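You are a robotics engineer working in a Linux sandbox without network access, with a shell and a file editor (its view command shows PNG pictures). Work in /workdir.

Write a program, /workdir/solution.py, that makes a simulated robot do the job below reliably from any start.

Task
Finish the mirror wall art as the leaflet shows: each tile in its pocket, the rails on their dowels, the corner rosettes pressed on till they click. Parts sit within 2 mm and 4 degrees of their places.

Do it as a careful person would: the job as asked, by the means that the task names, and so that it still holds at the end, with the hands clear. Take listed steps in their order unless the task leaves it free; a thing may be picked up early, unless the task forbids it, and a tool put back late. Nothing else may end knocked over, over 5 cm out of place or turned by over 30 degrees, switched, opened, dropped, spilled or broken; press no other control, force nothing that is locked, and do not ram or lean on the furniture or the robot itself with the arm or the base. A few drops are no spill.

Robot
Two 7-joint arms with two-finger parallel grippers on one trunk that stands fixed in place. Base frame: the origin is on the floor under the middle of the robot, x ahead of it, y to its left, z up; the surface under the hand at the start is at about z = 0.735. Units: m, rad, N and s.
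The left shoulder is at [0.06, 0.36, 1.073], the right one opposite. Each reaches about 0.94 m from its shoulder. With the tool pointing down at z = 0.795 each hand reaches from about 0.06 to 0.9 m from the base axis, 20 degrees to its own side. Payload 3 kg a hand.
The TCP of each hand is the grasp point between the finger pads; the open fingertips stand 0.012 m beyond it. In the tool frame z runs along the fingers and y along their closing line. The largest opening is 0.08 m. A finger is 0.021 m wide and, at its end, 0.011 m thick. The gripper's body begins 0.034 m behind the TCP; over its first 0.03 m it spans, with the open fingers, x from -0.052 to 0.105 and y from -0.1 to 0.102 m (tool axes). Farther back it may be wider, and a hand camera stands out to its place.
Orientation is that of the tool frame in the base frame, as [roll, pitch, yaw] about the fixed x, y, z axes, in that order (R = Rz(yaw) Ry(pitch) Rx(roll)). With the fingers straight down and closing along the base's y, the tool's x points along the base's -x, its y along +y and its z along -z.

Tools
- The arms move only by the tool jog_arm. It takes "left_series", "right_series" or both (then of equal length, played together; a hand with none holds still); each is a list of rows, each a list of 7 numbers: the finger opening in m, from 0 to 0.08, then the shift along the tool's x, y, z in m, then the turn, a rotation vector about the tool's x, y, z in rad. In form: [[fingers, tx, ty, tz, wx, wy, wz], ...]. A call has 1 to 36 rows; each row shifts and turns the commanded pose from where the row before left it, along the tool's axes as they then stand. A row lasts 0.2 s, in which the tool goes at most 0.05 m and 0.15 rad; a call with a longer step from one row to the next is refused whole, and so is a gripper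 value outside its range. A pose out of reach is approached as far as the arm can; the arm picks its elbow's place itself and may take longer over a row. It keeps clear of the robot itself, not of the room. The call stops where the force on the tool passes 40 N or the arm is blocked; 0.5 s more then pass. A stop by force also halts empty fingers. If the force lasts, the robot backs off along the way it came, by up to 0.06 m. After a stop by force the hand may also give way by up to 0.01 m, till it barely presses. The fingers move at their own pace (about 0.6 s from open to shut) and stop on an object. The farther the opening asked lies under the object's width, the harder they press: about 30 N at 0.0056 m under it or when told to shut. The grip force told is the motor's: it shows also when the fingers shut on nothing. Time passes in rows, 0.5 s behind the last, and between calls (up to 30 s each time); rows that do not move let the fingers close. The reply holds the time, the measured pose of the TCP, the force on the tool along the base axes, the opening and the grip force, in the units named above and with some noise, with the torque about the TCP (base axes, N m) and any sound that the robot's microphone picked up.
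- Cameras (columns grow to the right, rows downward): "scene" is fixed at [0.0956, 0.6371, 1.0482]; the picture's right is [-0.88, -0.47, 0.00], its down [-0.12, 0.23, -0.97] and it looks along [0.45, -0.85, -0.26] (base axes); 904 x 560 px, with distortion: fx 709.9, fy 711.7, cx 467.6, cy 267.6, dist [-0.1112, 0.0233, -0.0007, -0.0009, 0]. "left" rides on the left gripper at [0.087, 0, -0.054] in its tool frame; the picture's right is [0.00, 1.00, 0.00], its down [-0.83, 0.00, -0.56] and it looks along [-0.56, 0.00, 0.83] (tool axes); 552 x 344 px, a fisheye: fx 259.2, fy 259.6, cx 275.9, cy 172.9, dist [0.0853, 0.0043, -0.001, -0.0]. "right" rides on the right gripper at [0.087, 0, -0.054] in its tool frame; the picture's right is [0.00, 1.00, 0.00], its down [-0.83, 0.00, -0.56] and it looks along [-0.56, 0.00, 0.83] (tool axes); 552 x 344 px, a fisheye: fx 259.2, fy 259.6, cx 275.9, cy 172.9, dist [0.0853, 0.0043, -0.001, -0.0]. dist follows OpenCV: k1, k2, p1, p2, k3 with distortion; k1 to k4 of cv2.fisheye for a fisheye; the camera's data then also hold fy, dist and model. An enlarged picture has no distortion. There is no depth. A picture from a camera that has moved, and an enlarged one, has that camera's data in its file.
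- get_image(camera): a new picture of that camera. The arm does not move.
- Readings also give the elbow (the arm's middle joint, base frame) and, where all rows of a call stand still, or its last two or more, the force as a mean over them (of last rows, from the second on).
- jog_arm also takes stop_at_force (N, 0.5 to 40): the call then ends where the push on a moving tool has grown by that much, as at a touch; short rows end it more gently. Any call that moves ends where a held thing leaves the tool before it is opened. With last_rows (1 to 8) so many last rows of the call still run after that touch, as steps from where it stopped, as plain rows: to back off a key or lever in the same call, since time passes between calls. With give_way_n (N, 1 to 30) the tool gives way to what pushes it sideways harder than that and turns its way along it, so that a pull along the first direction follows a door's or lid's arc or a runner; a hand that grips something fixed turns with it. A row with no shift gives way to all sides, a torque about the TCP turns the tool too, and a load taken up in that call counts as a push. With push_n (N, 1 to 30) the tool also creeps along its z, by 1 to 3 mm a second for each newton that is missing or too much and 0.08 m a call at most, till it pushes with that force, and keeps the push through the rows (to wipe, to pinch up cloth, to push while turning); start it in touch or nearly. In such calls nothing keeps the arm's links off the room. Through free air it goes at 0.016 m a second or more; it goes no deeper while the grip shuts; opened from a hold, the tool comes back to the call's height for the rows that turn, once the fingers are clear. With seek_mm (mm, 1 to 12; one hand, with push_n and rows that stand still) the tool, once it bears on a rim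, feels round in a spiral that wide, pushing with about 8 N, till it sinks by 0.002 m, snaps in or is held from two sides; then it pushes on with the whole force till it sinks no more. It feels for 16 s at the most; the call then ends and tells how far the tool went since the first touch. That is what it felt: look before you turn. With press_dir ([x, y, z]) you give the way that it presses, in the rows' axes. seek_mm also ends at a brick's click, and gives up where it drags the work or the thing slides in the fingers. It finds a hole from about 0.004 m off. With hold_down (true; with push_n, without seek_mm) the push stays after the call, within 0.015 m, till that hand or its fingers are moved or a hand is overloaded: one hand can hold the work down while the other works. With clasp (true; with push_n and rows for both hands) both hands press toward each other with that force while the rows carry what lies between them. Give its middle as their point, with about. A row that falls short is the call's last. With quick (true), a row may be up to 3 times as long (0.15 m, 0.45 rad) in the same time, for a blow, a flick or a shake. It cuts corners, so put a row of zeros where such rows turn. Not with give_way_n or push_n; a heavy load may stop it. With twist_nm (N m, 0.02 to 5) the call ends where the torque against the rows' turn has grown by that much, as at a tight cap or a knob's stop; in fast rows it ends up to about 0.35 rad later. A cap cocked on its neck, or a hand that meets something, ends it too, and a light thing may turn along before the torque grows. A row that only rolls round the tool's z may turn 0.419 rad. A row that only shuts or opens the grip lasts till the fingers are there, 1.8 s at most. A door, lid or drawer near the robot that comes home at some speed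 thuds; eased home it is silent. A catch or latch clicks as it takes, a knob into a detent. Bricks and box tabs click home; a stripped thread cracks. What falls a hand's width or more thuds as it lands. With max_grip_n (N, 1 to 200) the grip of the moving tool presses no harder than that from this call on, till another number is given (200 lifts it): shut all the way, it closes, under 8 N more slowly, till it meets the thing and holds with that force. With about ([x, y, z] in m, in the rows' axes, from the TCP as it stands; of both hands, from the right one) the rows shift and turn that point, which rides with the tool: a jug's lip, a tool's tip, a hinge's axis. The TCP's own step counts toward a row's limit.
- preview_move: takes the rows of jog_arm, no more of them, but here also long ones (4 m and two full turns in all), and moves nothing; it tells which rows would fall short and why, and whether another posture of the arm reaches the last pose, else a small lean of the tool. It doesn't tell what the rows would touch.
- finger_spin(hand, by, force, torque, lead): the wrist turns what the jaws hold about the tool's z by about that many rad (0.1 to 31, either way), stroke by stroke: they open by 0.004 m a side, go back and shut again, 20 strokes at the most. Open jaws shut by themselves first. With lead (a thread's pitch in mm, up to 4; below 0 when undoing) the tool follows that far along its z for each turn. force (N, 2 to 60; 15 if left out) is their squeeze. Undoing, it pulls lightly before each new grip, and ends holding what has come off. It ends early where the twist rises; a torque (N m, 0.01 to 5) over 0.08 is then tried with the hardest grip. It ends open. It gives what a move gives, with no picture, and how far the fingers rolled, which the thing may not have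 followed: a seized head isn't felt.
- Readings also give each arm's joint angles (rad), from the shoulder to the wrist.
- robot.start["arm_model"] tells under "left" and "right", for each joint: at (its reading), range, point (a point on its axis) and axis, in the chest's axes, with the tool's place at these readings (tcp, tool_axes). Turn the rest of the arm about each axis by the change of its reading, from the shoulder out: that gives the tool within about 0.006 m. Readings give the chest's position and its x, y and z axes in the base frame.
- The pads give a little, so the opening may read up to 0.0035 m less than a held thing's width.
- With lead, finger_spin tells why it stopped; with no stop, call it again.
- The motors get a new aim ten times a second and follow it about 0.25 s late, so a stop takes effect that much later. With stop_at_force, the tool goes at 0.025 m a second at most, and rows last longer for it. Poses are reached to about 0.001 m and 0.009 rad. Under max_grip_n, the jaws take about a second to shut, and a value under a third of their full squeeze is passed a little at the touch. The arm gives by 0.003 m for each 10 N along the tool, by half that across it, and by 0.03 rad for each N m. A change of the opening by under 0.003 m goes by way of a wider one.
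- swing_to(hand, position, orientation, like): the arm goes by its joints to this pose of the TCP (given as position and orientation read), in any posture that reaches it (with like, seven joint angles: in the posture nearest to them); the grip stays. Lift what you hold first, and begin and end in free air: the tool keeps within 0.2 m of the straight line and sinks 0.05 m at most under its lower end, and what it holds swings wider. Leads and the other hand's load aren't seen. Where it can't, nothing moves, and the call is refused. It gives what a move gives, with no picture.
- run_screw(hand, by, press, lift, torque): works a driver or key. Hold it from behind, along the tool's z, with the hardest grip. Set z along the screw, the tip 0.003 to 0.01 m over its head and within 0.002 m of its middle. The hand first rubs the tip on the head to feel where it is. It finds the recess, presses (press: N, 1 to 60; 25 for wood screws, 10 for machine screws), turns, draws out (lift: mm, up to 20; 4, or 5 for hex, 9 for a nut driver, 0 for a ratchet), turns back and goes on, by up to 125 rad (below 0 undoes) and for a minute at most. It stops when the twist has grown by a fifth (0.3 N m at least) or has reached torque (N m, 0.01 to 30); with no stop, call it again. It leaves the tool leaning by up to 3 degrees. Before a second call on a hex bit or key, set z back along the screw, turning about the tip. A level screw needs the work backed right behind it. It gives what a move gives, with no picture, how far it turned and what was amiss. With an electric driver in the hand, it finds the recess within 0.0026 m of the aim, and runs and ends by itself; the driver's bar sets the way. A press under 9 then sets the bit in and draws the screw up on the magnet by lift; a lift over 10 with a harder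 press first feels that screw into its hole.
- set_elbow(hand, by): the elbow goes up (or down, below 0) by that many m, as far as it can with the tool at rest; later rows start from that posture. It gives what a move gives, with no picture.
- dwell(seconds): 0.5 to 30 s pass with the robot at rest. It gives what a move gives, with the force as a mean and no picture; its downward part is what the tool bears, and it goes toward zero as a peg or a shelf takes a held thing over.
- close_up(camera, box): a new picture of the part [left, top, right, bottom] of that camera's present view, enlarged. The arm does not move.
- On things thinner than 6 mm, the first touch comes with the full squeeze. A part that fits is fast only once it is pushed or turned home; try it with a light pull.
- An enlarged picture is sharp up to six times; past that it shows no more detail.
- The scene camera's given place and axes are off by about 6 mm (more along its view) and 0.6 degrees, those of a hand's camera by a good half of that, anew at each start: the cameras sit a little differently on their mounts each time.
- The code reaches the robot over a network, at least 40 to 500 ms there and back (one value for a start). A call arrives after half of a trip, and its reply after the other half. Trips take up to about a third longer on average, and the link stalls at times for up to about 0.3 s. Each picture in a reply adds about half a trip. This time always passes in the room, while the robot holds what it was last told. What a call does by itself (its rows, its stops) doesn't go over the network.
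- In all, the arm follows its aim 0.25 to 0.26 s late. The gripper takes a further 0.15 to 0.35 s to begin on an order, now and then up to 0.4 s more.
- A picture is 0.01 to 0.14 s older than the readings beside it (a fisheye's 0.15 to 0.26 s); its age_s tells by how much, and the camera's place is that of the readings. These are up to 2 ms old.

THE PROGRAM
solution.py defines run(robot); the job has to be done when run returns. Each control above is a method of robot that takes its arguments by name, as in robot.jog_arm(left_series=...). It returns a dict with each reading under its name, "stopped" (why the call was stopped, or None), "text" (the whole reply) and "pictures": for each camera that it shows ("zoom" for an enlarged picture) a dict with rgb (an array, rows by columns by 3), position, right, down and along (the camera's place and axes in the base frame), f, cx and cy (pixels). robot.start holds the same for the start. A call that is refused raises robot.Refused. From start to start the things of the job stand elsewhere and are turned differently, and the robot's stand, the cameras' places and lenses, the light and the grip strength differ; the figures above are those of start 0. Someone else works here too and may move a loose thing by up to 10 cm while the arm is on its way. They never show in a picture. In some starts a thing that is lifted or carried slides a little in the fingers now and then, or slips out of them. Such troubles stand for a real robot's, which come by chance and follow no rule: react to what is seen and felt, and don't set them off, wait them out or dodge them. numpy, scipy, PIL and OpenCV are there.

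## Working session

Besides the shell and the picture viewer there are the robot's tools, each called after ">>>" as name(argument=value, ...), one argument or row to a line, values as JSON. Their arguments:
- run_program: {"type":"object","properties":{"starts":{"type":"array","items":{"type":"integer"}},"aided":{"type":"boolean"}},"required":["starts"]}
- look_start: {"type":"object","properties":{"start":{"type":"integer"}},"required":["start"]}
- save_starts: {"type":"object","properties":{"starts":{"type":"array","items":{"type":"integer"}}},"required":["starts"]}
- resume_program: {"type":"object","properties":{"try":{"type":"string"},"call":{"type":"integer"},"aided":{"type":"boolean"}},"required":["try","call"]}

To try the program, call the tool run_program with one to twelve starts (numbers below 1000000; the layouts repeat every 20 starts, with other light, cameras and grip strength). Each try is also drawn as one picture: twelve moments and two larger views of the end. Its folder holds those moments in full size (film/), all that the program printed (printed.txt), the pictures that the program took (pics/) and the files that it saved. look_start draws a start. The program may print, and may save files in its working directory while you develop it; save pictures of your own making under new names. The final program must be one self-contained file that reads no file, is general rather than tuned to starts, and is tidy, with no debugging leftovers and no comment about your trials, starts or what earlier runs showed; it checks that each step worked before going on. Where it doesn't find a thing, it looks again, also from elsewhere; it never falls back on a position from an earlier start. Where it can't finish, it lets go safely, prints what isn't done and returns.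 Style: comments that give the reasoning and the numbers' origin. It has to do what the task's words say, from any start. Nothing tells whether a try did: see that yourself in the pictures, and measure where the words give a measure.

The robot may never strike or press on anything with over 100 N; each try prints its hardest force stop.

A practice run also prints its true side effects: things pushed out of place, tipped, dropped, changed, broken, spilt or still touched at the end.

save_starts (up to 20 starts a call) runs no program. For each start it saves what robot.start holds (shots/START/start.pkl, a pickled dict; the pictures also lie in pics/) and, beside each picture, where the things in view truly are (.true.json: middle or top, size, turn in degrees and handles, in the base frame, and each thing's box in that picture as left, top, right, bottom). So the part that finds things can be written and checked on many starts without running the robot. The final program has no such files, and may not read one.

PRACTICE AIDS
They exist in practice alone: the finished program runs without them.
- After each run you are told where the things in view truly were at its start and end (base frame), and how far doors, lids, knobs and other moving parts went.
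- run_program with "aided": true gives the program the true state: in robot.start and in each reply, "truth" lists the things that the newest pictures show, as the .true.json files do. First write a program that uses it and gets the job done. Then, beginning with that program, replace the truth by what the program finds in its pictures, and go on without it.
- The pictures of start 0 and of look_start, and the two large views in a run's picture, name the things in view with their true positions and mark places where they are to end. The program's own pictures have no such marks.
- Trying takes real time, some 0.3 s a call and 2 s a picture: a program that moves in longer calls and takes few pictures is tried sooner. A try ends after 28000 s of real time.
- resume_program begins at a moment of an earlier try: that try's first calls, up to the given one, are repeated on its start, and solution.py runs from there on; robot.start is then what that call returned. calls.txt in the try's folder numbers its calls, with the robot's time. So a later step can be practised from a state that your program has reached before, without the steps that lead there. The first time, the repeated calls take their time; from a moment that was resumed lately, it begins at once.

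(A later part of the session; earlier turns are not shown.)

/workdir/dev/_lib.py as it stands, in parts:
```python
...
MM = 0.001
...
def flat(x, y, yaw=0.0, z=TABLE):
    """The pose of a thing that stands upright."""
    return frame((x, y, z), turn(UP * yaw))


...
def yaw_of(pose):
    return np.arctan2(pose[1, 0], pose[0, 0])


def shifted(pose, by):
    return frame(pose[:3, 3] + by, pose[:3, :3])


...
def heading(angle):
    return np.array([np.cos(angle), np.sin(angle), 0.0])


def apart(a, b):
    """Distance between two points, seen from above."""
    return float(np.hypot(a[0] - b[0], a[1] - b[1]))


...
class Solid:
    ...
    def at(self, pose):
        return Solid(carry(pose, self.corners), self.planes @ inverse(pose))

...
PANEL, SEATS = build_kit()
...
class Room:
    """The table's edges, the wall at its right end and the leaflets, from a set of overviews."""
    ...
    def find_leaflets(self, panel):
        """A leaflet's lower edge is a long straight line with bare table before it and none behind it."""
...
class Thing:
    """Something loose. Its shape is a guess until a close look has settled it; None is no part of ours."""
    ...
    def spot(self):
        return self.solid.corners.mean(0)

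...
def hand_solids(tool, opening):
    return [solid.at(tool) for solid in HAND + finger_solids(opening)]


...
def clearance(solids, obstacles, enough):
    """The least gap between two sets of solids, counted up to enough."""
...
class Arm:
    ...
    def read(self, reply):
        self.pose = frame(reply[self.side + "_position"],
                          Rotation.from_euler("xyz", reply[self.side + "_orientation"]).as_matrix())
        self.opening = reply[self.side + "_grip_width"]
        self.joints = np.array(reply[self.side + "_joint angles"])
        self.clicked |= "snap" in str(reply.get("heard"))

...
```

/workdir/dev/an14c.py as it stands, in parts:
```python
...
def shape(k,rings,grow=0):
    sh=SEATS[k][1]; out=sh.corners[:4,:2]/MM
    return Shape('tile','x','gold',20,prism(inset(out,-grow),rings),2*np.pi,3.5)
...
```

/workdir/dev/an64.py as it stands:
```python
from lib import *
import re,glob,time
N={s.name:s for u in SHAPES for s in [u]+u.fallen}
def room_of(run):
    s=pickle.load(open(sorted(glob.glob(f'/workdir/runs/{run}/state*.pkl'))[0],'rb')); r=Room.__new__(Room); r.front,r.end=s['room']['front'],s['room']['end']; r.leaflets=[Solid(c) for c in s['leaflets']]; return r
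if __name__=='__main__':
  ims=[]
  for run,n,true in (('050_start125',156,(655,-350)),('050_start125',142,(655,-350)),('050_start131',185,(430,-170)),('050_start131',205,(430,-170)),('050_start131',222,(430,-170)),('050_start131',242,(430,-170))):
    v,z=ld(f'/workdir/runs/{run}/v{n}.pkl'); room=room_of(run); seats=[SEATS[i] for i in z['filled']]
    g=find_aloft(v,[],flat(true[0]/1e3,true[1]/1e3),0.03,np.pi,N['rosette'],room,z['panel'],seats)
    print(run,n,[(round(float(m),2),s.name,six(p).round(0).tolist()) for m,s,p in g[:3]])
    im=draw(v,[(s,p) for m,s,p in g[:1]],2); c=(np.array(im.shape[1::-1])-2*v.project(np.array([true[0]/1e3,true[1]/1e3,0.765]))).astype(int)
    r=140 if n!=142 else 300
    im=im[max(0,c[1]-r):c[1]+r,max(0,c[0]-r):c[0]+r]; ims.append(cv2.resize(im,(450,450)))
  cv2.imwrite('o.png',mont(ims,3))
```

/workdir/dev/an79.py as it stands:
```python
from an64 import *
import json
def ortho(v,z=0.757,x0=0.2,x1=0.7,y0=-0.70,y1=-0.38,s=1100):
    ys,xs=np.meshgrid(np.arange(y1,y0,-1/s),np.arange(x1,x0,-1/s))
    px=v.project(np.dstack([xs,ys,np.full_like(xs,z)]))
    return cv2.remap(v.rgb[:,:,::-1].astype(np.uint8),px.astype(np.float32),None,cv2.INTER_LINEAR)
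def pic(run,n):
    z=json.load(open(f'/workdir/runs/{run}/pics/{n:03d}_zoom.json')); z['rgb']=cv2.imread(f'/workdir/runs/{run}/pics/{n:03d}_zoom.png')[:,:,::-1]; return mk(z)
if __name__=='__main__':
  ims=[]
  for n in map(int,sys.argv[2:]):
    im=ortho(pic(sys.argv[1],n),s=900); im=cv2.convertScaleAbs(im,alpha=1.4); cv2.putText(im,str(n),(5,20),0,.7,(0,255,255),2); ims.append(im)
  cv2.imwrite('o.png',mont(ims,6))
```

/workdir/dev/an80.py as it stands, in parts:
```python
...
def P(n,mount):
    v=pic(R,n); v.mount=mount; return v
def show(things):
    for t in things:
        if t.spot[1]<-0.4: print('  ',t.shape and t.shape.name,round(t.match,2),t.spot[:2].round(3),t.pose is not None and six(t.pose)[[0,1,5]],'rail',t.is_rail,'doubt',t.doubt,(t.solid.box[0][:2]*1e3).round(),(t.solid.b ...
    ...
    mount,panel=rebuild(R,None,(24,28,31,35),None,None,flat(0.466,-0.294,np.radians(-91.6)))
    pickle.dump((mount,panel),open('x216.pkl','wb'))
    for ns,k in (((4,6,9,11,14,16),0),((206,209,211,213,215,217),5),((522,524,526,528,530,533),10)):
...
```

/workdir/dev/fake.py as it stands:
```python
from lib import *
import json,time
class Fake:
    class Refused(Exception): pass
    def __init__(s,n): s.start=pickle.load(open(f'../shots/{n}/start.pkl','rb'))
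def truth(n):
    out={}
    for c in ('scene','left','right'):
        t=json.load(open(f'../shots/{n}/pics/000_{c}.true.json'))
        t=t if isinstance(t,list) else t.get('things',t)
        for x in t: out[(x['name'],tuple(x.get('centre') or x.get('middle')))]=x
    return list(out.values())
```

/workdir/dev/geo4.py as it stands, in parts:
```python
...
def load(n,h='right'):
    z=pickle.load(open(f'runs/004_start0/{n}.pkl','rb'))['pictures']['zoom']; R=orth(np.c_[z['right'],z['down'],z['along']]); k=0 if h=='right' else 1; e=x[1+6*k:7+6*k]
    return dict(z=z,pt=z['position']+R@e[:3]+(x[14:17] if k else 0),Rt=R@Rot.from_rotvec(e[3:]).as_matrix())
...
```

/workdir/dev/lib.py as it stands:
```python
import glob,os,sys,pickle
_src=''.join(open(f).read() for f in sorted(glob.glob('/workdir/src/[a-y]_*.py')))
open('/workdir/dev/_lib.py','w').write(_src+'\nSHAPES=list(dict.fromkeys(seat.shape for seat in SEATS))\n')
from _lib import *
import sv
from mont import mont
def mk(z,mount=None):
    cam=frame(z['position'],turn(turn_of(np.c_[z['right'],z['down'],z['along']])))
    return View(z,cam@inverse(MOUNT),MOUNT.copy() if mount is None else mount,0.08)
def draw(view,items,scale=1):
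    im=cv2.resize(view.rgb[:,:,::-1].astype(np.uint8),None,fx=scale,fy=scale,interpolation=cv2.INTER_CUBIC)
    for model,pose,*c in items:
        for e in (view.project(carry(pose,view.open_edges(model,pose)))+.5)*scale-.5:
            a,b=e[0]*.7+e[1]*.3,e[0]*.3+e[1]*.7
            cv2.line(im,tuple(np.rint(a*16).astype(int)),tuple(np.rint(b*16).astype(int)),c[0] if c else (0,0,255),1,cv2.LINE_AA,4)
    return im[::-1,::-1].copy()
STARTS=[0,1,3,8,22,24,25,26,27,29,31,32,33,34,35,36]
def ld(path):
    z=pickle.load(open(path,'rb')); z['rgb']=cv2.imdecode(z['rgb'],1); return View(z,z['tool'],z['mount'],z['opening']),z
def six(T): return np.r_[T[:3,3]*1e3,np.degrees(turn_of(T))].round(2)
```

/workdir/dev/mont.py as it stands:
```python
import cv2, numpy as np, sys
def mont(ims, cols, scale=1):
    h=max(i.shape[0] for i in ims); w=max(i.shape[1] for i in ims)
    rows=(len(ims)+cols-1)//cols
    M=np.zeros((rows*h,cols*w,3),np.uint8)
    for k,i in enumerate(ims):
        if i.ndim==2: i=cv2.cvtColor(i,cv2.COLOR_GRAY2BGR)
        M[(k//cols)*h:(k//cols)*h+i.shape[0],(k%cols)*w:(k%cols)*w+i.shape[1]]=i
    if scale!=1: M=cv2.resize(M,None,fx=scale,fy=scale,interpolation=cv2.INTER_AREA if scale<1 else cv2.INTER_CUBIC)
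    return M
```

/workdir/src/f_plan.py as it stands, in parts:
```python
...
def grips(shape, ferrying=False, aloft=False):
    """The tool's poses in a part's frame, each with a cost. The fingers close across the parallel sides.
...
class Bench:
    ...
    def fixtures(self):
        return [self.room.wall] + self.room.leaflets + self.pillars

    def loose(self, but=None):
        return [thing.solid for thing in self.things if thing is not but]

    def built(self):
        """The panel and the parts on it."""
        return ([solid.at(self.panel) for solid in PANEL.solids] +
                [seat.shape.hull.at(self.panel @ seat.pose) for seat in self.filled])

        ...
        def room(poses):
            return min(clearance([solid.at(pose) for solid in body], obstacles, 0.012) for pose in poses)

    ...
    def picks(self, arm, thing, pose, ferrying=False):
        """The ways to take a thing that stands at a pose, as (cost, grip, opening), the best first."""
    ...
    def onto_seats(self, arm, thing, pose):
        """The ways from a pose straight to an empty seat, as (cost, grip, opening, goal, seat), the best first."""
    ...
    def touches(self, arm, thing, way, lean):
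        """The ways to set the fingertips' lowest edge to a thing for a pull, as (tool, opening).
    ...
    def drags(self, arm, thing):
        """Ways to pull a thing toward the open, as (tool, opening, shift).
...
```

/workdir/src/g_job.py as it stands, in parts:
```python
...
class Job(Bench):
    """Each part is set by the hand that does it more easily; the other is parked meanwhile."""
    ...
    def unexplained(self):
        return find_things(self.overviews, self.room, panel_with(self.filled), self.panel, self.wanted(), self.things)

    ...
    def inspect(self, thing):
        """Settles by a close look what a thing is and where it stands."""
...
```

```bash
cd /workdir/dev; cat > an81.py <<'E'
from an80 import *
mount,panel=pickle.load(open('x216.pkl','rb'))
def job(ns,k,filled):
    views=[P(n,mount) for n in ns]
    j=Job(Fake(16)); j.room=Room(views); j.room.find_leaflets(panel); j.panel=panel; j.filled=list(SEATS[:k]); j.overviews=views; j.things=[]; j.things=j.unexplained(); j.filled=filled
    return j
def report(j):
    for t in j.things:
        if t.is_rail and t.settled:
            a=j.arms[0]; t0=time.time(); d=next(j.drags(a,t),None)
            print('   ',t.shape.name,six(t.pose)[[0,1,5]],'picks',len(j.picks(a,t,t.pose)),len(j.picks(a,t,t.pose,True)),'seats',len(j.onto_seats(a,t,t.pose)),'drag',d and (six(d[0]).round(0),d[1],d[2].round(3)),round(time.time()-t0))
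which=sys.argv[1]
if which=='a':
    j=job((206,209,211,213,215,217),5,list(SEATS[:10])); show(j.things)
    def insp(y,n):
        t=min([t for t in j.things if t.is_rail],key=lambda t:apart(t.spot,y)); j.look_at=lambda *a:P(n,mount); j.inspect(t); print('inspected',n); show(j.things); return t
    insp((0.48,-0.475),355); t=insp((0.32,-0.48),358); report(j); j.things.remove(t); j.filled.append(SEATS[12])
    insp((0.47,-0.512),386); insp((0.43,-0.6),392); report(j)
else:
    j=job((524,526,528,530,533,535),10,list(SEATS[:10])+[SEATS[12]]); show(j.things)
    for t in j.things: t.settled=True
    report(j)
E
(python an81.py a > a.txt 2>&1 & python an81.py b > b.txt 2>&1; wait); cut -c1-200 a.txt; echo; cut -c1-200 b.txt
```

```text
   short rail 0.91 [ 0.325 -0.482] [ 325.38 -482.21   88.42] rail True doubt 0.0 [ 314. -564.] [ 337. -400.] [(np.float64(0.91), 'short rail'), (np.float64(0.72), 'long rail')]
   short rail 0.64 [ 0.454 -0.512] [ 453.5  -512.49 -179.6 ] rail True doubt 0.0 [ 372. -522.] [ 535. -503.] [(np.float64(0.64), 'short rail'), (np.float64(0.59), 'long rail')]
   long rail 0.77 [ 0.482 -0.475] [ 481.91 -474.9   179.9 ] rail True doubt 0.0 [ 360. -484.] [ 603. -466.] [(np.float64(0.77), 'long rail'), (np.float64(0.66), 'short rail')]
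   silver tile 57 x 20 0.54 [ 0.583 -0.513] [ 5.8263e+02 -5.1300e+02  3.0000e-02] rail False doubt 0.0 [ 555. -523.] [ 613. -503.] [(np.float64(0.54), 'silver tile 57 x 20'), (np.float64(0.33), 'black
   short rail 0.95 [ 0.429 -0.6  ] [ 428.6  -600.33  148.95] rail True doubt 0.0 [ 354. -650.] [ 503. -551.] [(np.float64(0.95), 'short rail'), (np.float64(0.62), 'long rail')]
   rosette 0.85 [ 0.677 -0.471] [ 677.02 -471.45   -0.  ] rail False doubt 0.0 [ 659. -489.] [ 695. -453.] [(np.float64(0.85), 'rosette'), (np.float64(0.38), 'gold tile 58 x 24'), (np.float64(0.34), '
   rosette 0.81 [ 0.623 -0.58 ] [ 623.34 -580.15   -0.  ] rail False doubt 0.0 [ 605. -598.] [ 641. -562.] [(np.float64(0.81), 'rosette'), (np.float64(0.52), 'gold tile 58 x 24'), (np.float64(0.32), '
   silver tile 57 x 20 0.32 [ 0.548 -0.515] [ 536.72 -512.5     0.63] rail False doubt 0.0 [ 541. -525.] [ 554. -500.] [(np.float64(0.32), 'silver tile 57 x 20'), (np.float64(0.25), 'black tile 40 x 2
inspected 355
   short rail 0.91 [ 0.325 -0.482] [ 325.38 -482.21   88.42] rail True doubt 0.0 [ 314. -564.] [ 337. -400.] [(np.float64(0.91), 'short rail'), (np.float64(0.72), 'long rail')]
   short rail 0.64 [ 0.454 -0.512] [ 453.5  -512.49 -179.6 ] rail True doubt 0.0 [ 372. -522.] [ 535. -503.] [(np.float64(0.64), 'short rail'), (np.float64(0.59), 'long rail')]
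   long rail 0.95 [ 0.482 -0.475] [ 482.1  -474.7   179.96] rail True doubt 0.0 [ 361. -484.] [ 604. -466.] [(np.float64(0.95), 'long rail'), (np.float64(0.81), 'short rail')]
   silver tile 57 x 20 0.54 [ 0.583 -0.513] [ 5.8263e+02 -5.1300e+02  3.0000e-02] rail False doubt 0.0 [ 555. -523.] [ 613. -503.] [(np.float64(0.54), 'silver tile 57 x 20'), (np.float64(0.33), 'black
   short rail 0.95 [ 0.429 -0.6  ] [ 428.6  -600.33  148.95] rail True doubt 0.0 [ 354. -650.] [ 503. -551.] [(np.float64(0.95), 'short rail'), (np.float64(0.62), 'long rail')]
   rosette 0.85 [ 0.677 -0.471] [ 677.02 -471.45   -0.  ] rail False doubt 0.0 [ 659. -489.] [ 695. -453.] [(np.float64(0.85), 'rosette'), (np.float64(0.38), 'gold tile 58 x 24'), (np.float64(0.34), '
   rosette 0.81 [ 0.623 -0.58 ] [ 623.34 -580.15   -0.  ] rail False doubt 0.0 [ 605. -598.] [ 641. -562.] [(np.float64(0.81), 'rosette'), (np.float64(0.52), 'gold tile 58 x 24'), (np.float64(0.32), '
   silver tile 57 x 20 0.32 [ 0.548 -0.515] [ 536.72 -512.5     0.63] rail False doubt 0.0 [ 541. -525.] [ 554. -500.] [(np.float64(0.32), 'silver tile 57 x 20'), (np.float64(0.25), 'black tile 40 x 2
inspected 358
   short rail 0.91 [ 0.326 -0.483] [ 325.65 -482.57   88.27] rail True doubt 0.0 [ 314. -564.] [ 337. -401.] [(np.float64(0.91), 'short rail'), (np.float64(0.75), 'long rail')]
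   short rail 0.64 [ 0.454 -0.512] [ 453.5  -512.49 -179.6 ] rail True doubt 0.0 [ 372. -522.] [ 535. -503.] [(np.float64(0.64), 'short rail'), (np.float64(0.59), 'long rail')]
   long rail 0.95 [ 0.482 -0.475] [ 482.1  -474.7   179.96] rail True doubt 0.0 [ 361. -484.] [ 604. -466.] [(np.float64(0.95), 'long rail'), (np.float64(0.81), 'short rail')]
   silver tile 57 x 20 0.54 [ 0.583 -0.513] [ 5.8263e+02 -5.1300e+02  3.0000e-02] rail False doubt 0.0 [ 555. -523.] [ 613. -503.] [(np.float64(0.54), 'silver tile 57 x 20'), (np.float64(0.33), 'black
   short rail 0.95 [ 0.429 -0.6  ] [ 428.6  -600.33  148.95] rail True doubt 0.0 [ 354. -650.] [ 503. -551.] [(np.float64(0.95), 'short rail'), (np.float64(0.62), 'long rail')]
   rosette 0.85 [ 0.677 -0.471] [ 677.02 -471.45   -0.  ] rail False doubt 0.0 [ 659. -489.] [ 695. -453.] [(np.float64(0.85), 'rosette'), (np.float64(0.38), 'gold tile 58 x 24'), (np.float64(0.34), '
   rosette 0.81 [ 0.623 -0.58 ] [ 623.34 -580.15   -0.  ] rail False doubt 0.0 [ 605. -598.] [ 641. -562.] [(np.float64(0.81), 'rosette'), (np.float64(0.52), 'gold tile 58 x 24'), (np.float64(0.32), '
   silver tile 57 x 20 0.32 [ 0.548 -0.515] [ 536.72 -512.5     0.63] rail False doubt 0.0 [ 541. -525.] [ 554. -500.] [(np.float64(0.32), 'silver tile 57 x 20'), (np.float64(0.25), 'black tile 40 x 2
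    short rail [ 325.65 -482.57   88.27] picks 28 101 seats 12 drag None 1
    long rail [ 482.1  -474.7   179.96] picks 0 0 seats 0 drag None 1
inspected 386
   short rail 0.89 [ 0.453 -0.512] [ 453.08 -512.45 -179.6 ] rail True doubt 0.0 [ 372. -522.] [ 535. -503.] [(np.float64(0.89), 'short rail'), (np.float64(0.88), 'long rail')]
   long rail 0.95 [ 0.482 -0.475] [ 482.1  -474.7   179.96] rail True doubt 0.0 [ 361. -484.] [ 604. -466.] [(np.float64(0.95), 'long rail'), (np.float64(0.81), 'short rail')]
   silver tile 57 x 20 0.54 [ 0.583 -0.513] [ 5.8263e+02 -5.1300e+02  3.0000e-02] rail False doubt 0.0 [ 555. -523.] [ 613. -503.] [(np.float64(0.54), 'silver tile 57 x 20'), (np.float64(0.33), 'black
   short rail 0.95 [ 0.429 -0.6  ] [ 428.6  -600.33  148.95] rail True doubt 0.0 [ 354. -650.] [ 503. -551.] [(np.float64(0.95), 'short rail'), (np.float64(0.62), 'long rail')]
   rosette 0.85 [ 0.677 -0.471] [ 677.02 -471.45   -0.  ] rail False doubt 0.0 [ 659. -489.] [ 695. -453.] [(np.float64(0.85), 'rosette'), (np.float64(0.38), 'gold tile 58 x 24'), (np.float64(0.34), '
   rosette 0.81 [ 0.623 -0.58 ] [ 623.34 -580.15   -0.  ] rail False doubt 0.0 [ 605. -598.] [ 641. -562.] [(np.float64(0.81), 'rosette'), (np.float64(0.52), 'gold tile 58 x 24'), (np.float64(0.32), '
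   silver tile 57 x 20 0.32 [ 0.548 -0.515] [ 536.72 -512.5     0.63] rail False doubt 0.0 [ 541. -525.] [ 554. -500.] [(np.float64(0.32), 'silver tile 57 x 20'), (np.float64(0.25), 'black tile 40 x 2
inspected 392
   short rail 0.89 [ 0.453 -0.512] [ 453.08 -512.45 -179.6 ] rail True doubt 0.0 [ 372. -522.] [ 535. -503.] [(np.float64(0.89), 'short rail'), (np.float64(0.88), 'long rail')]
   long rail 0.95 [ 0.482 -0.475] [ 482.1  -474.7   179.96] rail True doubt 0.0 [ 361. -484.] [ 604. -466.] [(np.float64(0.95), 'long rail'), (np.float64(0.81), 'short rail')]
   silver tile 57 x 20 0.54 [ 0.583 -0.513] [ 5.8263e+02 -5.1300e+02  3.0000e-02] rail False doubt 0.0 [ 555. -523.] [ 613. -503.] [(np.float64(0.54), 'silver tile 57 x 20'), (np.float64(0.33), 'black
   short rail 0.92 [ 0.429 -0.601] [ 428.93 -600.93  148.95] rail True doubt 0.0 [ 354. -651.] [ 503. -551.] [(np.float64(0.92), 'short rail'), (np.float64(0.69), 'long rail')]
   rosette 0.85 [ 0.677 -0.471] [ 677.02 -471.45   -0.  ] rail False doubt 0.0 [ 659. -489.] [ 695. -453.] [(np.float64(0.85), 'rosette'), (np.float64(0.38), 'gold tile 58 x 24'), (np.float64(0.34), '
   rosette 0.81 [ 0.623 -0.58 ] [ 623.34 -580.15   -0.  ] rail False doubt 0.0 [ 605. -598.] [ 641. -562.] [(np.float64(0.81), 'rosette'), (np.float64(0.52), 'gold tile 58 x 24'), (np.float64(0.32), '
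   silver tile 57 x 20 0.32 [ 0.548 -0.515] [ 536.72 -512.5     0.63] rail False doubt 0.0 [ 541. -525.] [ 554. -500.] [(np.float64(0.32), 'silver tile 57 x 20'), (np.float64(0.25), 'black tile 40 x 2
    long rail [ 482.1  -474.7   179.96] picks 0 0 seats 0 drag None 1
    short rail [ 428.93 -600.93  148.95] picks 1 31 seats 2 drag (array([ 424., -609.,  772.,  148.,   84.,  -22.]), 0.0, array([0.04 , 0.003, 0.   ])) 1

   long rail 0.88 [ 0.482 -0.465] [ 481.52 -464.86 -179.58] rail True doubt 0.0 [ 360. -475.] [ 603. -455.] [(np.float64(0.88), 'long rail'), (np.float64(0.65), 'short rail')]
   long rail 0.83 [ 0.493 -0.482] [ 492.73 -482.4  -179.55] rail True doubt 0.0 [ 371. -492.] [ 614. -472.] [(np.float64(0.83), 'long rail'), (np.float64(0.59), 'short rail')]
   short rail 0.92 [ 0.521 -0.555] [ 521.07 -555.16  150.19] rail True doubt 0.0 [ 446. -603.] [ 596. -507.] [(np.float64(0.92), 'short rail'), (np.float64(0.8), 'long rail')]
   rosette 0.86 [ 0.677 -0.471] [ 677.04 -471.33    0.  ] rail False doubt 0.0 [ 659. -489.] [ 695. -453.] [(np.float64(0.86), 'rosette')]
   rosette 0.82 [ 0.623 -0.58 ] [ 623.29 -580.06    0.  ] rail False doubt 0.0 [ 605. -598.] [ 641. -562.] [(np.float64(0.82), 'rosette')]
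    long rail [ 481.52 -464.86 -179.58] picks 0 0 seats 0 drag None 1
    long rail [ 492.73 -482.4  -179.55] picks 0 0 seats 0 drag None 1
    short rail [ 521.07 -555.16  150.19] picks 26 87 seats 12 drag (array([ 491., -528.,  772.,  -83.,  142.,   12.]), 0.0, array([-0.04 , -0.004,  0.   ])) 1
```

```bash
cd /workdir/dev; python - <<'E'
import re
s=open('an81.py').read()
s=s.replace("SEATS[12]","SEATS[13]").replace("insp((0.47,-0.512),386); insp((0.43,-0.6),392); report(j)","insp((0.47,-0.512),386); insp((0.47,-0.512),389); insp((0.43,-0.6),392); report(j)")
s=s.replace("print('inspected',n); show(j.things); return t","print('inspected',n,t.settled); show([t]); print('    n things',sum(x.spot[1]<-0.4 for x in j.things)); return t")
s+='''    j.things=[t for t in j.things if not (t.is_rail and t.shape.name=='short rail')]
    for sb in range(3): j.setbacks=sb*2; report(j)
'''
open('an81.py','w').write(s)
E
(python an81.py a > a.txt 2>&1 & python an81.py b > b.txt 2>&1; wait); cut -c1-200 a.txt | tail -n +9; echo; cut -c1-200 b.txt | tail -n +6;  python an79.py 059_start216 538 541 544 547 568 572 575 578 599 602 605 608 612 615 630 634 637 640 665 668 672 675 690 693
```

```text
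inspected 355 True
   long rail 0.95 [ 0.482 -0.475] [ 482.1  -474.7   179.96] rail True doubt 0.0 [ 361. -484.] [ 604. -466.] [(np.float64(0.95), 'long rail'), (np.float64(0.81), 'short rail')]
    n things 8
inspected 358 True
   short rail 0.91 [ 0.326 -0.483] [ 325.65 -482.57   88.27] rail True doubt 0.0 [ 314. -564.] [ 337. -401.] [(np.float64(0.91), 'short rail'), (np.float64(0.75), 'long rail')]
    n things 8
    short rail [ 325.65 -482.57   88.27] picks 28 101 seats 12 drag None 1
    long rail [ 482.1  -474.7   179.96] picks 0 0 seats 0 drag None 1
inspected 386 False
   short rail 0.89 [ 0.453 -0.512] [ 453.08 -512.45 -179.6 ] rail True doubt 0.0 [ 372. -522.] [ 535. -503.] [(np.float64(0.89), 'short rail'), (np.float64(0.88), 'long rail')]
    n things 7
inspected 389 True
   long rail 0.99 [ 0.49  -0.512] [ 490.12 -512.25 -179.64] rail True doubt 0.0 [ 369. -522.] [ 612. -502.] [(np.float64(0.99), 'long rail'), (np.float64(0.91), 'short rail')]
    n things 5
inspected 392 True
   short rail 0.92 [ 0.429 -0.601] [ 428.93 -600.93  148.95] rail True doubt 0.0 [ 354. -651.] [ 503. -551.] [(np.float64(0.92), 'short rail'), (np.float64(0.69), 'long rail')]
    n things 5
    long rail [ 490.12 -512.25 -179.64] picks 0 0 seats 0 drag (array([ 490., -507.,  771., -118.,  118.,   18.]), 0.0, array([ 0.073, -0.019,  0.   ])) 1
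    long rail [ 482.1  -474.7   179.96] picks 0 0 seats 0 drag None 1
    short rail [ 428.93 -600.93  148.95] picks 1 31 seats 2 drag (array([ 424., -609.,  772.,  148.,   84.,  -22.]), 0.0, array([0.04 , 0.003, 0.   ])) 1

    long rail [ 481.52 -464.86 -179.58] picks 0 0 seats 0 drag None 1
    long rail [ 492.73 -482.4  -179.55] picks 0 0 seats 0 drag None 0
    short rail [ 521.07 -555.16  150.19] picks 26 87 seats 0 drag None 1
    long rail [ 481.52 -464.86 -179.58] picks 0 0 seats 0 drag None 1
    long rail [ 492.73 -482.4  -179.55] picks 0 0 seats 0 drag None 2
    long rail [ 481.52 -464.86 -179.58] picks 0 0 seats 0 drag None 0
    long rail [ 492.73 -482.4  -179.55] picks 0 0 seats 0 drag None 1
    long rail [ 481.52 -464.86 -179.58] picks 0 0 seats 0 drag None 1
    long rail [ 492.73 -482.4  -179.55] picks 0 0 seats 0 drag None 2
```

View /workdir/dev/o.png

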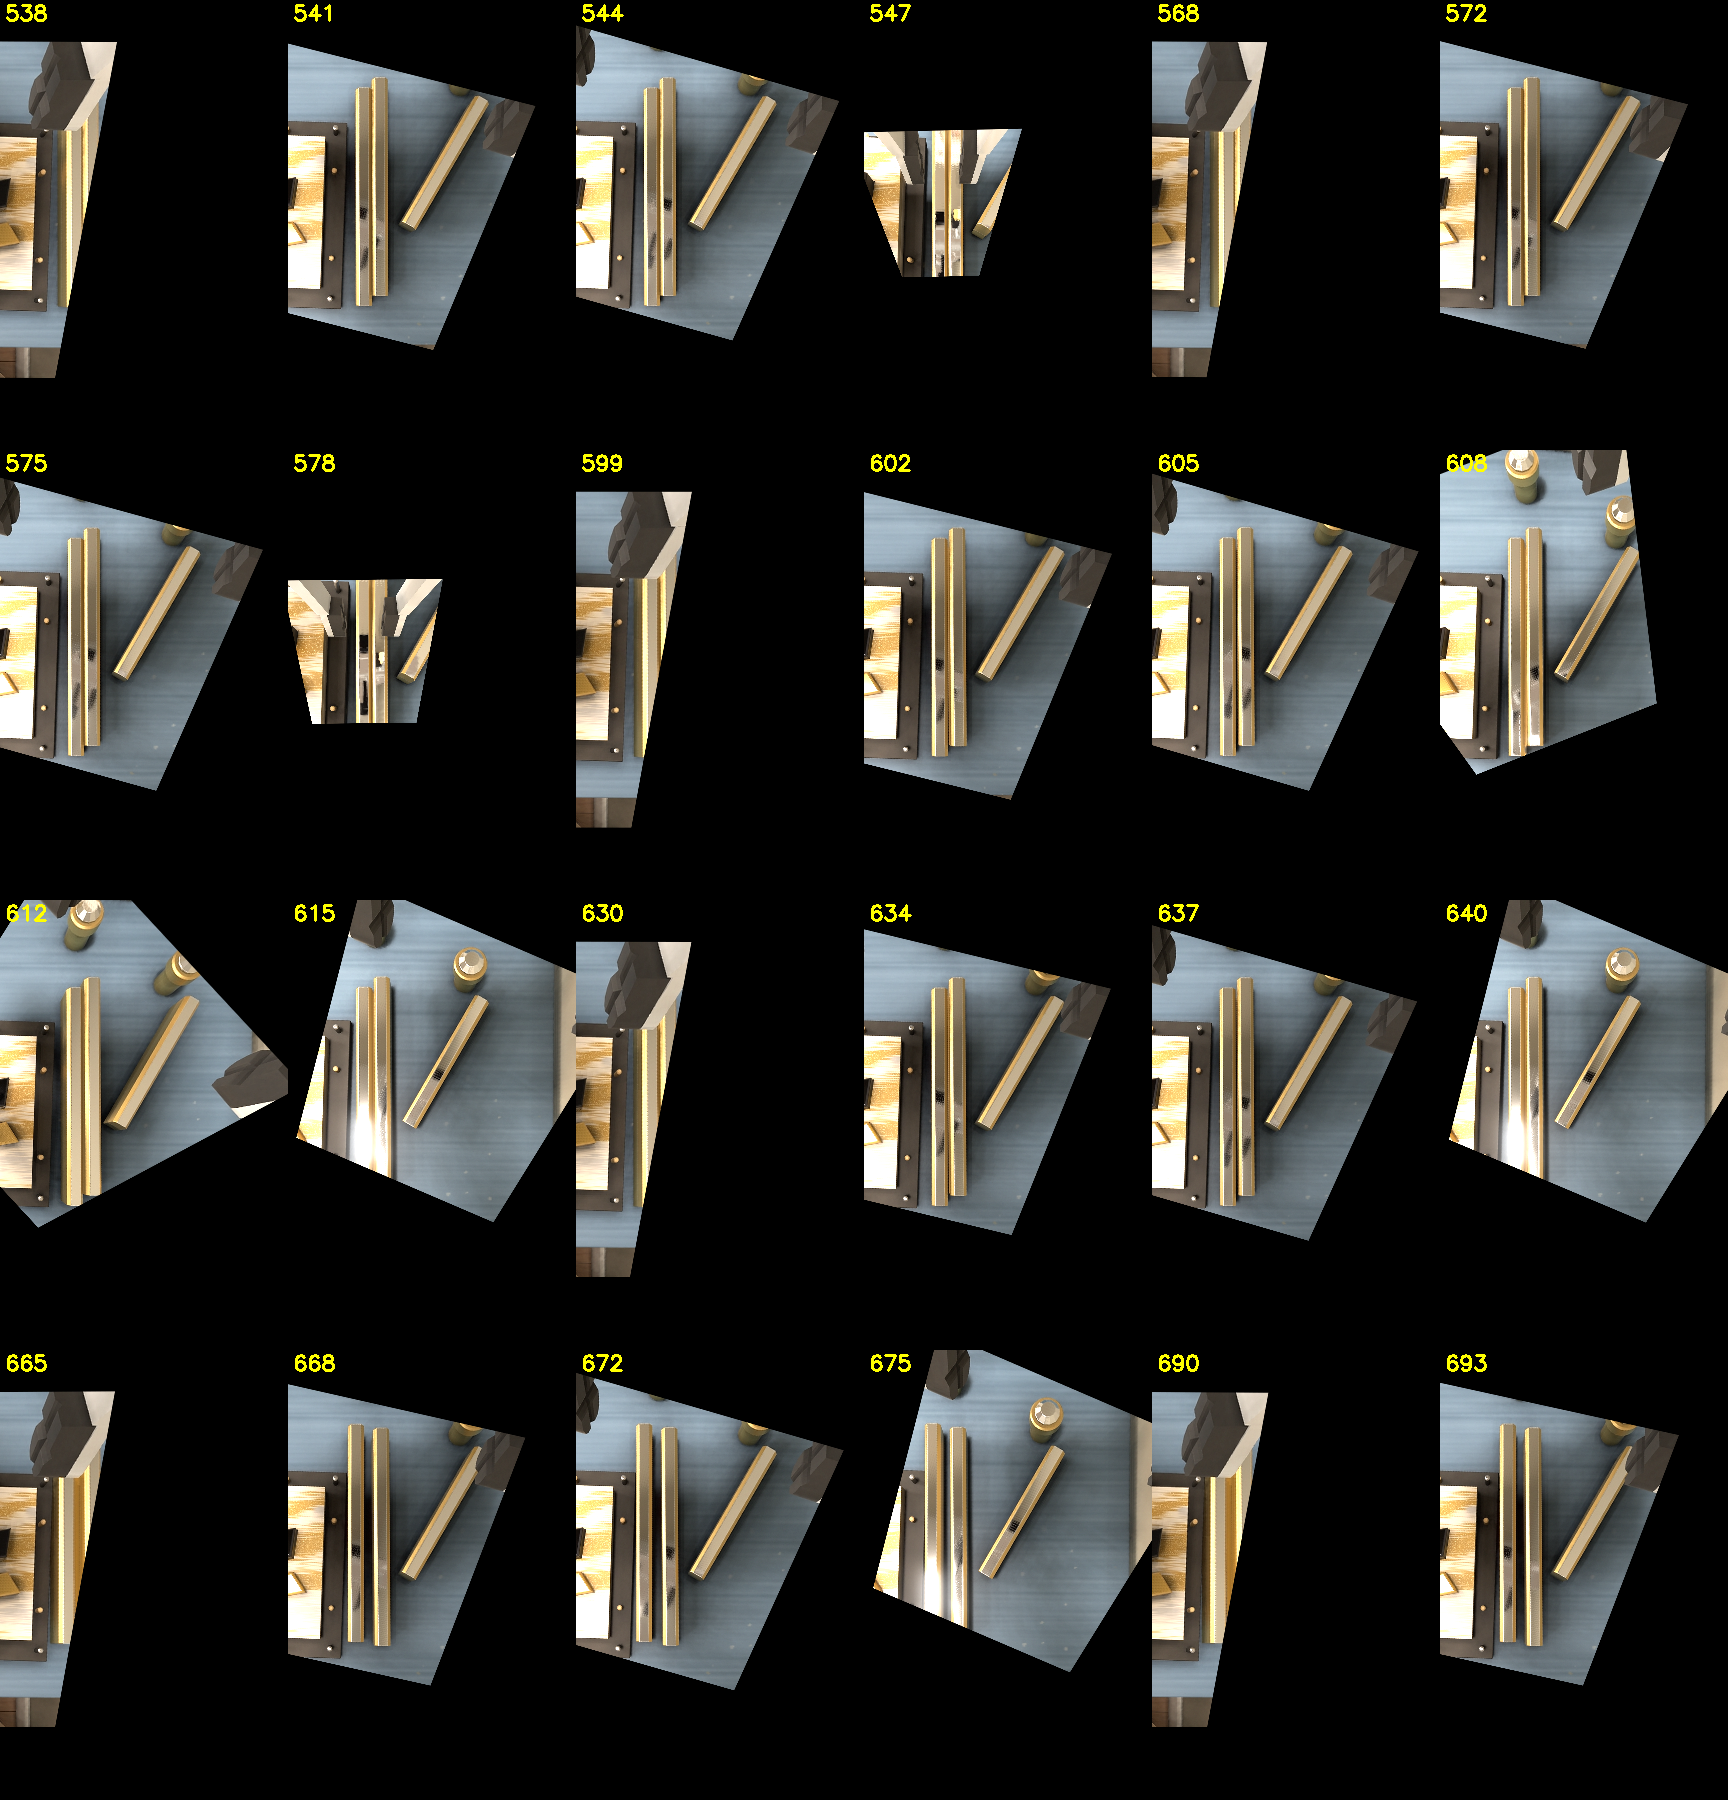

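```bash
cd /workdir/dev; for r in 029_start16 035_start76; do echo $r; grep -n "rail" ../runs/$r/log.txt | grep -v " fit\|room" | cut -c1-210 | head -24; done; ls ../runs | grep -E "start(12|32|52|72|112|132)$"; cat > an82.py <<'E'
from lib import *
import lib
L=N=None
rail=SEATS[10].shape
for gap in (15,16,17,18,19,19.5,20,21):
    other=rail.hull.at(flat(0,(18+gap)*MM,0,0)); true=rail.solids[0].at(flat(0,(18+gap)*MM,0,0))
    c,g=grips(rail)[0]
    print(gap,[(round(clearance(hand_solids(g,rail.width+sp*MM),[other],0.01)*1e3,1),round(clearance(hand_solids(g,rail.width+sp*MM),[true],0.01)*1e3,1)) for sp in (4,3)],rail.width,g[2,3])
E
python an82.py
```

```text
029_start16
14:87s c33  inspect v16 <short rail 0.89 [0.325, -0.484]> True [324.6, -483.7, 735.1, 89.0] [[0.7, 'long rail']]
18:106s c41  inspect v20 <long rail 0.95 [0.492, -0.513]> True [492.2, -513.3, 734.7, -179.1] [[0.81, 'short rail']]
19:110s c43  inspect v21 <long rail 0.99 [0.481, -0.476]> True [481.2, -475.6, 734.8, -179.5] [[0.86, 'short rail']]
28:152s c61  inspect v30 <short rail 0.86 [0.428, -0.601]> True [428.1, -601.4, 735.2, 149.5] [[0.59, 'long rail']]
035_start76
218:533s c321  inspect v67 <long rail 0.93 [0.482, -0.475]> True [481.5, -475.0, 734.8, -179.9] [[0.82, 'short rail']]
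219:537s c324  inspect v68 <short rail 0.90 [0.325, -0.483]> True [325.1, -483.2, 735.1, 88.5] [[0.73, 'long rail']]
220:537s c325 take right <short rail 0.90 [0.325, -0.483]> [0.0, 0.0, 27.8, -0.0] 0.03
236:576s c346  inspect v72 <long rail 1.01 [0.493, -0.513]> True [492.7, -512.6, 734.8, -179.5] [[0.91, 'short rail']]
237:581s c349  inspect v73 <short rail 0.91 [0.429, -0.601]> True [428.7, -601.1, 735.1, 149.2] [[0.59, 'long rail']]
239:581s c350 drag right <long rail 1.01 [0.493, -0.513]> [492.6, -507.5, 771.4, -89.5] 0.0 [0.073, -0.019, 0.0]
243:603s c356 take right <long rail 0.93 [0.482, -0.475]> [0.0, 0.0, 25.6, -0.0] 0.03
259:640s c378  inspect v77 <long rail 0.95 [0.547, -0.526]> True [547.2, -526.2, 734.9, -179.3] []
260:640s c379 take right <long rail 0.95 [0.547, -0.526]> [0.0, 0.0, 27.8, -0.0] 0.03
278:694s c407 take right <short rail 0.91 [0.429, -0.601]> [45.0, 0.0, 15.0, -0.0] 0.03
285:723s c424  inspect v82 <short rail 0.88 [0.58, -0.499]> True [579.8, -498.9, 735.0, -120.3] []
286:723s c425 take right <short rail 0.88 [0.58, -0.499]> [0.0, 0.0, 25.6, -0.0] 0.03
011_start32
029_start12
031_start12
048_start112
15 [(np.float64(-2.6), np.float64(-2.3)), (np.float64(-2.1), np.float64(-1.8))] 0.018000000000000002 0.025599999999999998
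16 [(np.float64(-1.6), np.float64(-1.3)), (np.float64(-1.1), np.float64(-0.8))] 0.018000000000000002 0.025599999999999998
17 [(np.float64(-0.6), np.float64(-0.3)), (np.float64(-0.1), np.float64(0.2))] 0.018000000000000002 0.025599999999999998
18 [(np.float64(0.4), np.float64(0.7)), (np.float64(0.9), np.float64(1.2))] 0.018000000000000002 0.025599999999999998
19 [(np.float64(1.4), np.float64(1.7)), (np.float64(1.9), np.float64(2.2))] 0.018000000000000002 0.025599999999999998
19.5 [(np.float64(1.9), np.float64(2.2)), (np.float64(2.4), np.float64(2.7))] 0.018000000000000002 0.025599999999999998
20 [(np.float64(2.4), np.float64(2.7)), (np.float64(2.9), np.float64(3.2))] 0.018000000000000002 0.025599999999999998
21 [(np.float64(3.4), np.float64(3.7)), (np.float64(3.9), np.float64(4.2))] 0.018000000000000002 0.025599999999999998
```

```bash
cd /workdir/dev; cat > an83.py <<'E'
from an80 import *
import os
mount,panel=pickle.load(open('x216.pkl','rb'))
def state():
    j=Job(Fake(16))
    if not os.path.exists('room216.pkl'):
        views=[P(n,mount) for n in (524,526,528,530,533,535)]; room=Room(views); room.find_leaflets(panel); pickle.dump(room,open('room216.pkl','wb'))
    j.room=pickle.load(open('room216.pkl','rb')); j.panel=panel; j.filled=list(SEATS[:10])+[SEATS[13]]
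    def T(n,x,y,a): t=Thing([(0.9,N[n],flat(x,y,np.radians(a)))]); t.settled=True; return t
    j.things=[T('long rail',.4815,-.4648,.4),T('long rail',.4927,-.4826,.45),T('short rail',.521,-.555,150.2),T('rosette',.677,-.471,0),T('rosette',.623,-.58,0),T('rosette',.653,-.292,0)]
    return j
if __name__=='__main__':
  j=state(); a=j.arms[0]; del j.things[2]
  for t in j.things[:2]:
    pose=t.pose; obstacles=j.fixtures()+j.loose(t)+j.built()
    for ang,L in [(s*x,l) for s in (1,-1) for x,l in ((35,.04),(145,.04),(15,.075),(165,.075))]:
        way=yaw_of(pose)+np.radians(ang)
        g=[round(clearance([t.shape.hull.at(shifted(pose,d*heading(way)))],obstacles,0.02)*1e3,1) for d in np.r_[0,np.arange(L,0.005,-0.01)[::-1]]]
        print(ang,g,[len(j.touches(a,t,way,lean)) for lean in (0.3,0.5,0.7,0.85,0.95,1.05)])
E
python an83.py
```

```text
35 [np.float64(-0.2), np.float64(3.9), np.float64(-1.9), np.float64(-7.6), np.float64(-9.0)] [0, 0, 3, 0, 0, 0]
145 [np.float64(-0.2), np.float64(3.9), np.float64(-1.9), np.float64(-7.6), np.float64(-9.0)] [0, 0, 3, 0, 0, 0]
15 [np.float64(-0.2), np.float64(3.7), np.float64(3.1), np.float64(0.5), np.float64(-2.1), np.float64(-4.6), np.float64(-7.2), np.float64(-9.0)] [0, 7, 3, 0, 0, 0]
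165 [np.float64(-0.2), np.float64(3.7), np.float64(3.1), np.float64(0.6), np.float64(-1.6), np.float64(-3.9), np.float64(-6.1), np.float64(-8.3)] [0, 7, 3, 0, 0, 0]
-35 [np.float64(-0.2), np.float64(-6.0), np.float64(-11.7), np.float64(-17.4), np.float64(-13.0)] [10, 10, 0, 0, 0, 0]
-145 [np.float64(-0.2), np.float64(-5.9), np.float64(-11.7), np.float64(-17.4), np.float64(-13.0)] [10, 10, 0, 0, 0, 0]
-15 [np.float64(-0.2), np.float64(-4.1), np.float64(-6.7), np.float64(-9.3), np.float64(-11.9), np.float64(-14.5), np.float64(-17.1), np.float64(-16.5)] [10, 10, 0, 0, 0, 0]
-165 [np.float64(-0.2), np.float64(-4.1), np.float64(-6.7), np.float64(-9.2), np.float64(-11.8), np.float64(-14.4), np.float64(-17.0), np.float64(-16.6)] [10, 10, 0, 0, 0, 0]
35 [np.float64(-0.2), np.float64(-6.0), np.float64(-11.7), np.float64(-17.4), np.float64(-13.0)] [10, 7, 5, 0, 0, 0]
145 [np.float64(-0.2), np.float64(-6.0), np.float64(-11.7), np.float64(-17.4), np.float64(-13.1)] [10, 7, 5, 0, 0, 0]
15 [np.float64(-0.2), np.float64(-4.1), np.float64(-6.7), np.float64(-9.3), np.float64(-11.9), np.float64(-14.5), np.float64(-17.9), np.float64(-17.7)] [10, 7, 5, 0, 0, 0]
165 [np.float64(-0.2), np.float64(-4.1), np.float64(-6.7), np.float64(-9.3), np.float64(-11.8), np.float64(-14.4), np.float64(-17.0), np.float64(-16.6)] [10, 7, 5, 0, 0, 0]
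-35 [np.float64(-0.2), np.float64(5.5), np.float64(11.3), np.float64(17.0), 20.0] [0, 0, 0, 0, 0, 0]
-145 [np.float64(-0.2), np.float64(5.5), np.float64(11.3), np.float64(17.0), 20.0] [0, 0, 0, 0, 0, 0]
-15 [np.float64(-0.2), np.float64(3.7), np.float64(6.3), np.float64(8.8), np.float64(5.4), np.float64(0.3), np.float64(-0.0), np.float64(2.6)] [0, 10, 0, 0, 0, 0]
-165 [np.float64(-0.2), np.float64(3.7), np.float64(6.3), np.float64(8.9), np.float64(11.5), np.float64(14.1), np.float64(16.6), np.float64(19.2)] [0, 10, 0, 0, 0, 0]
```

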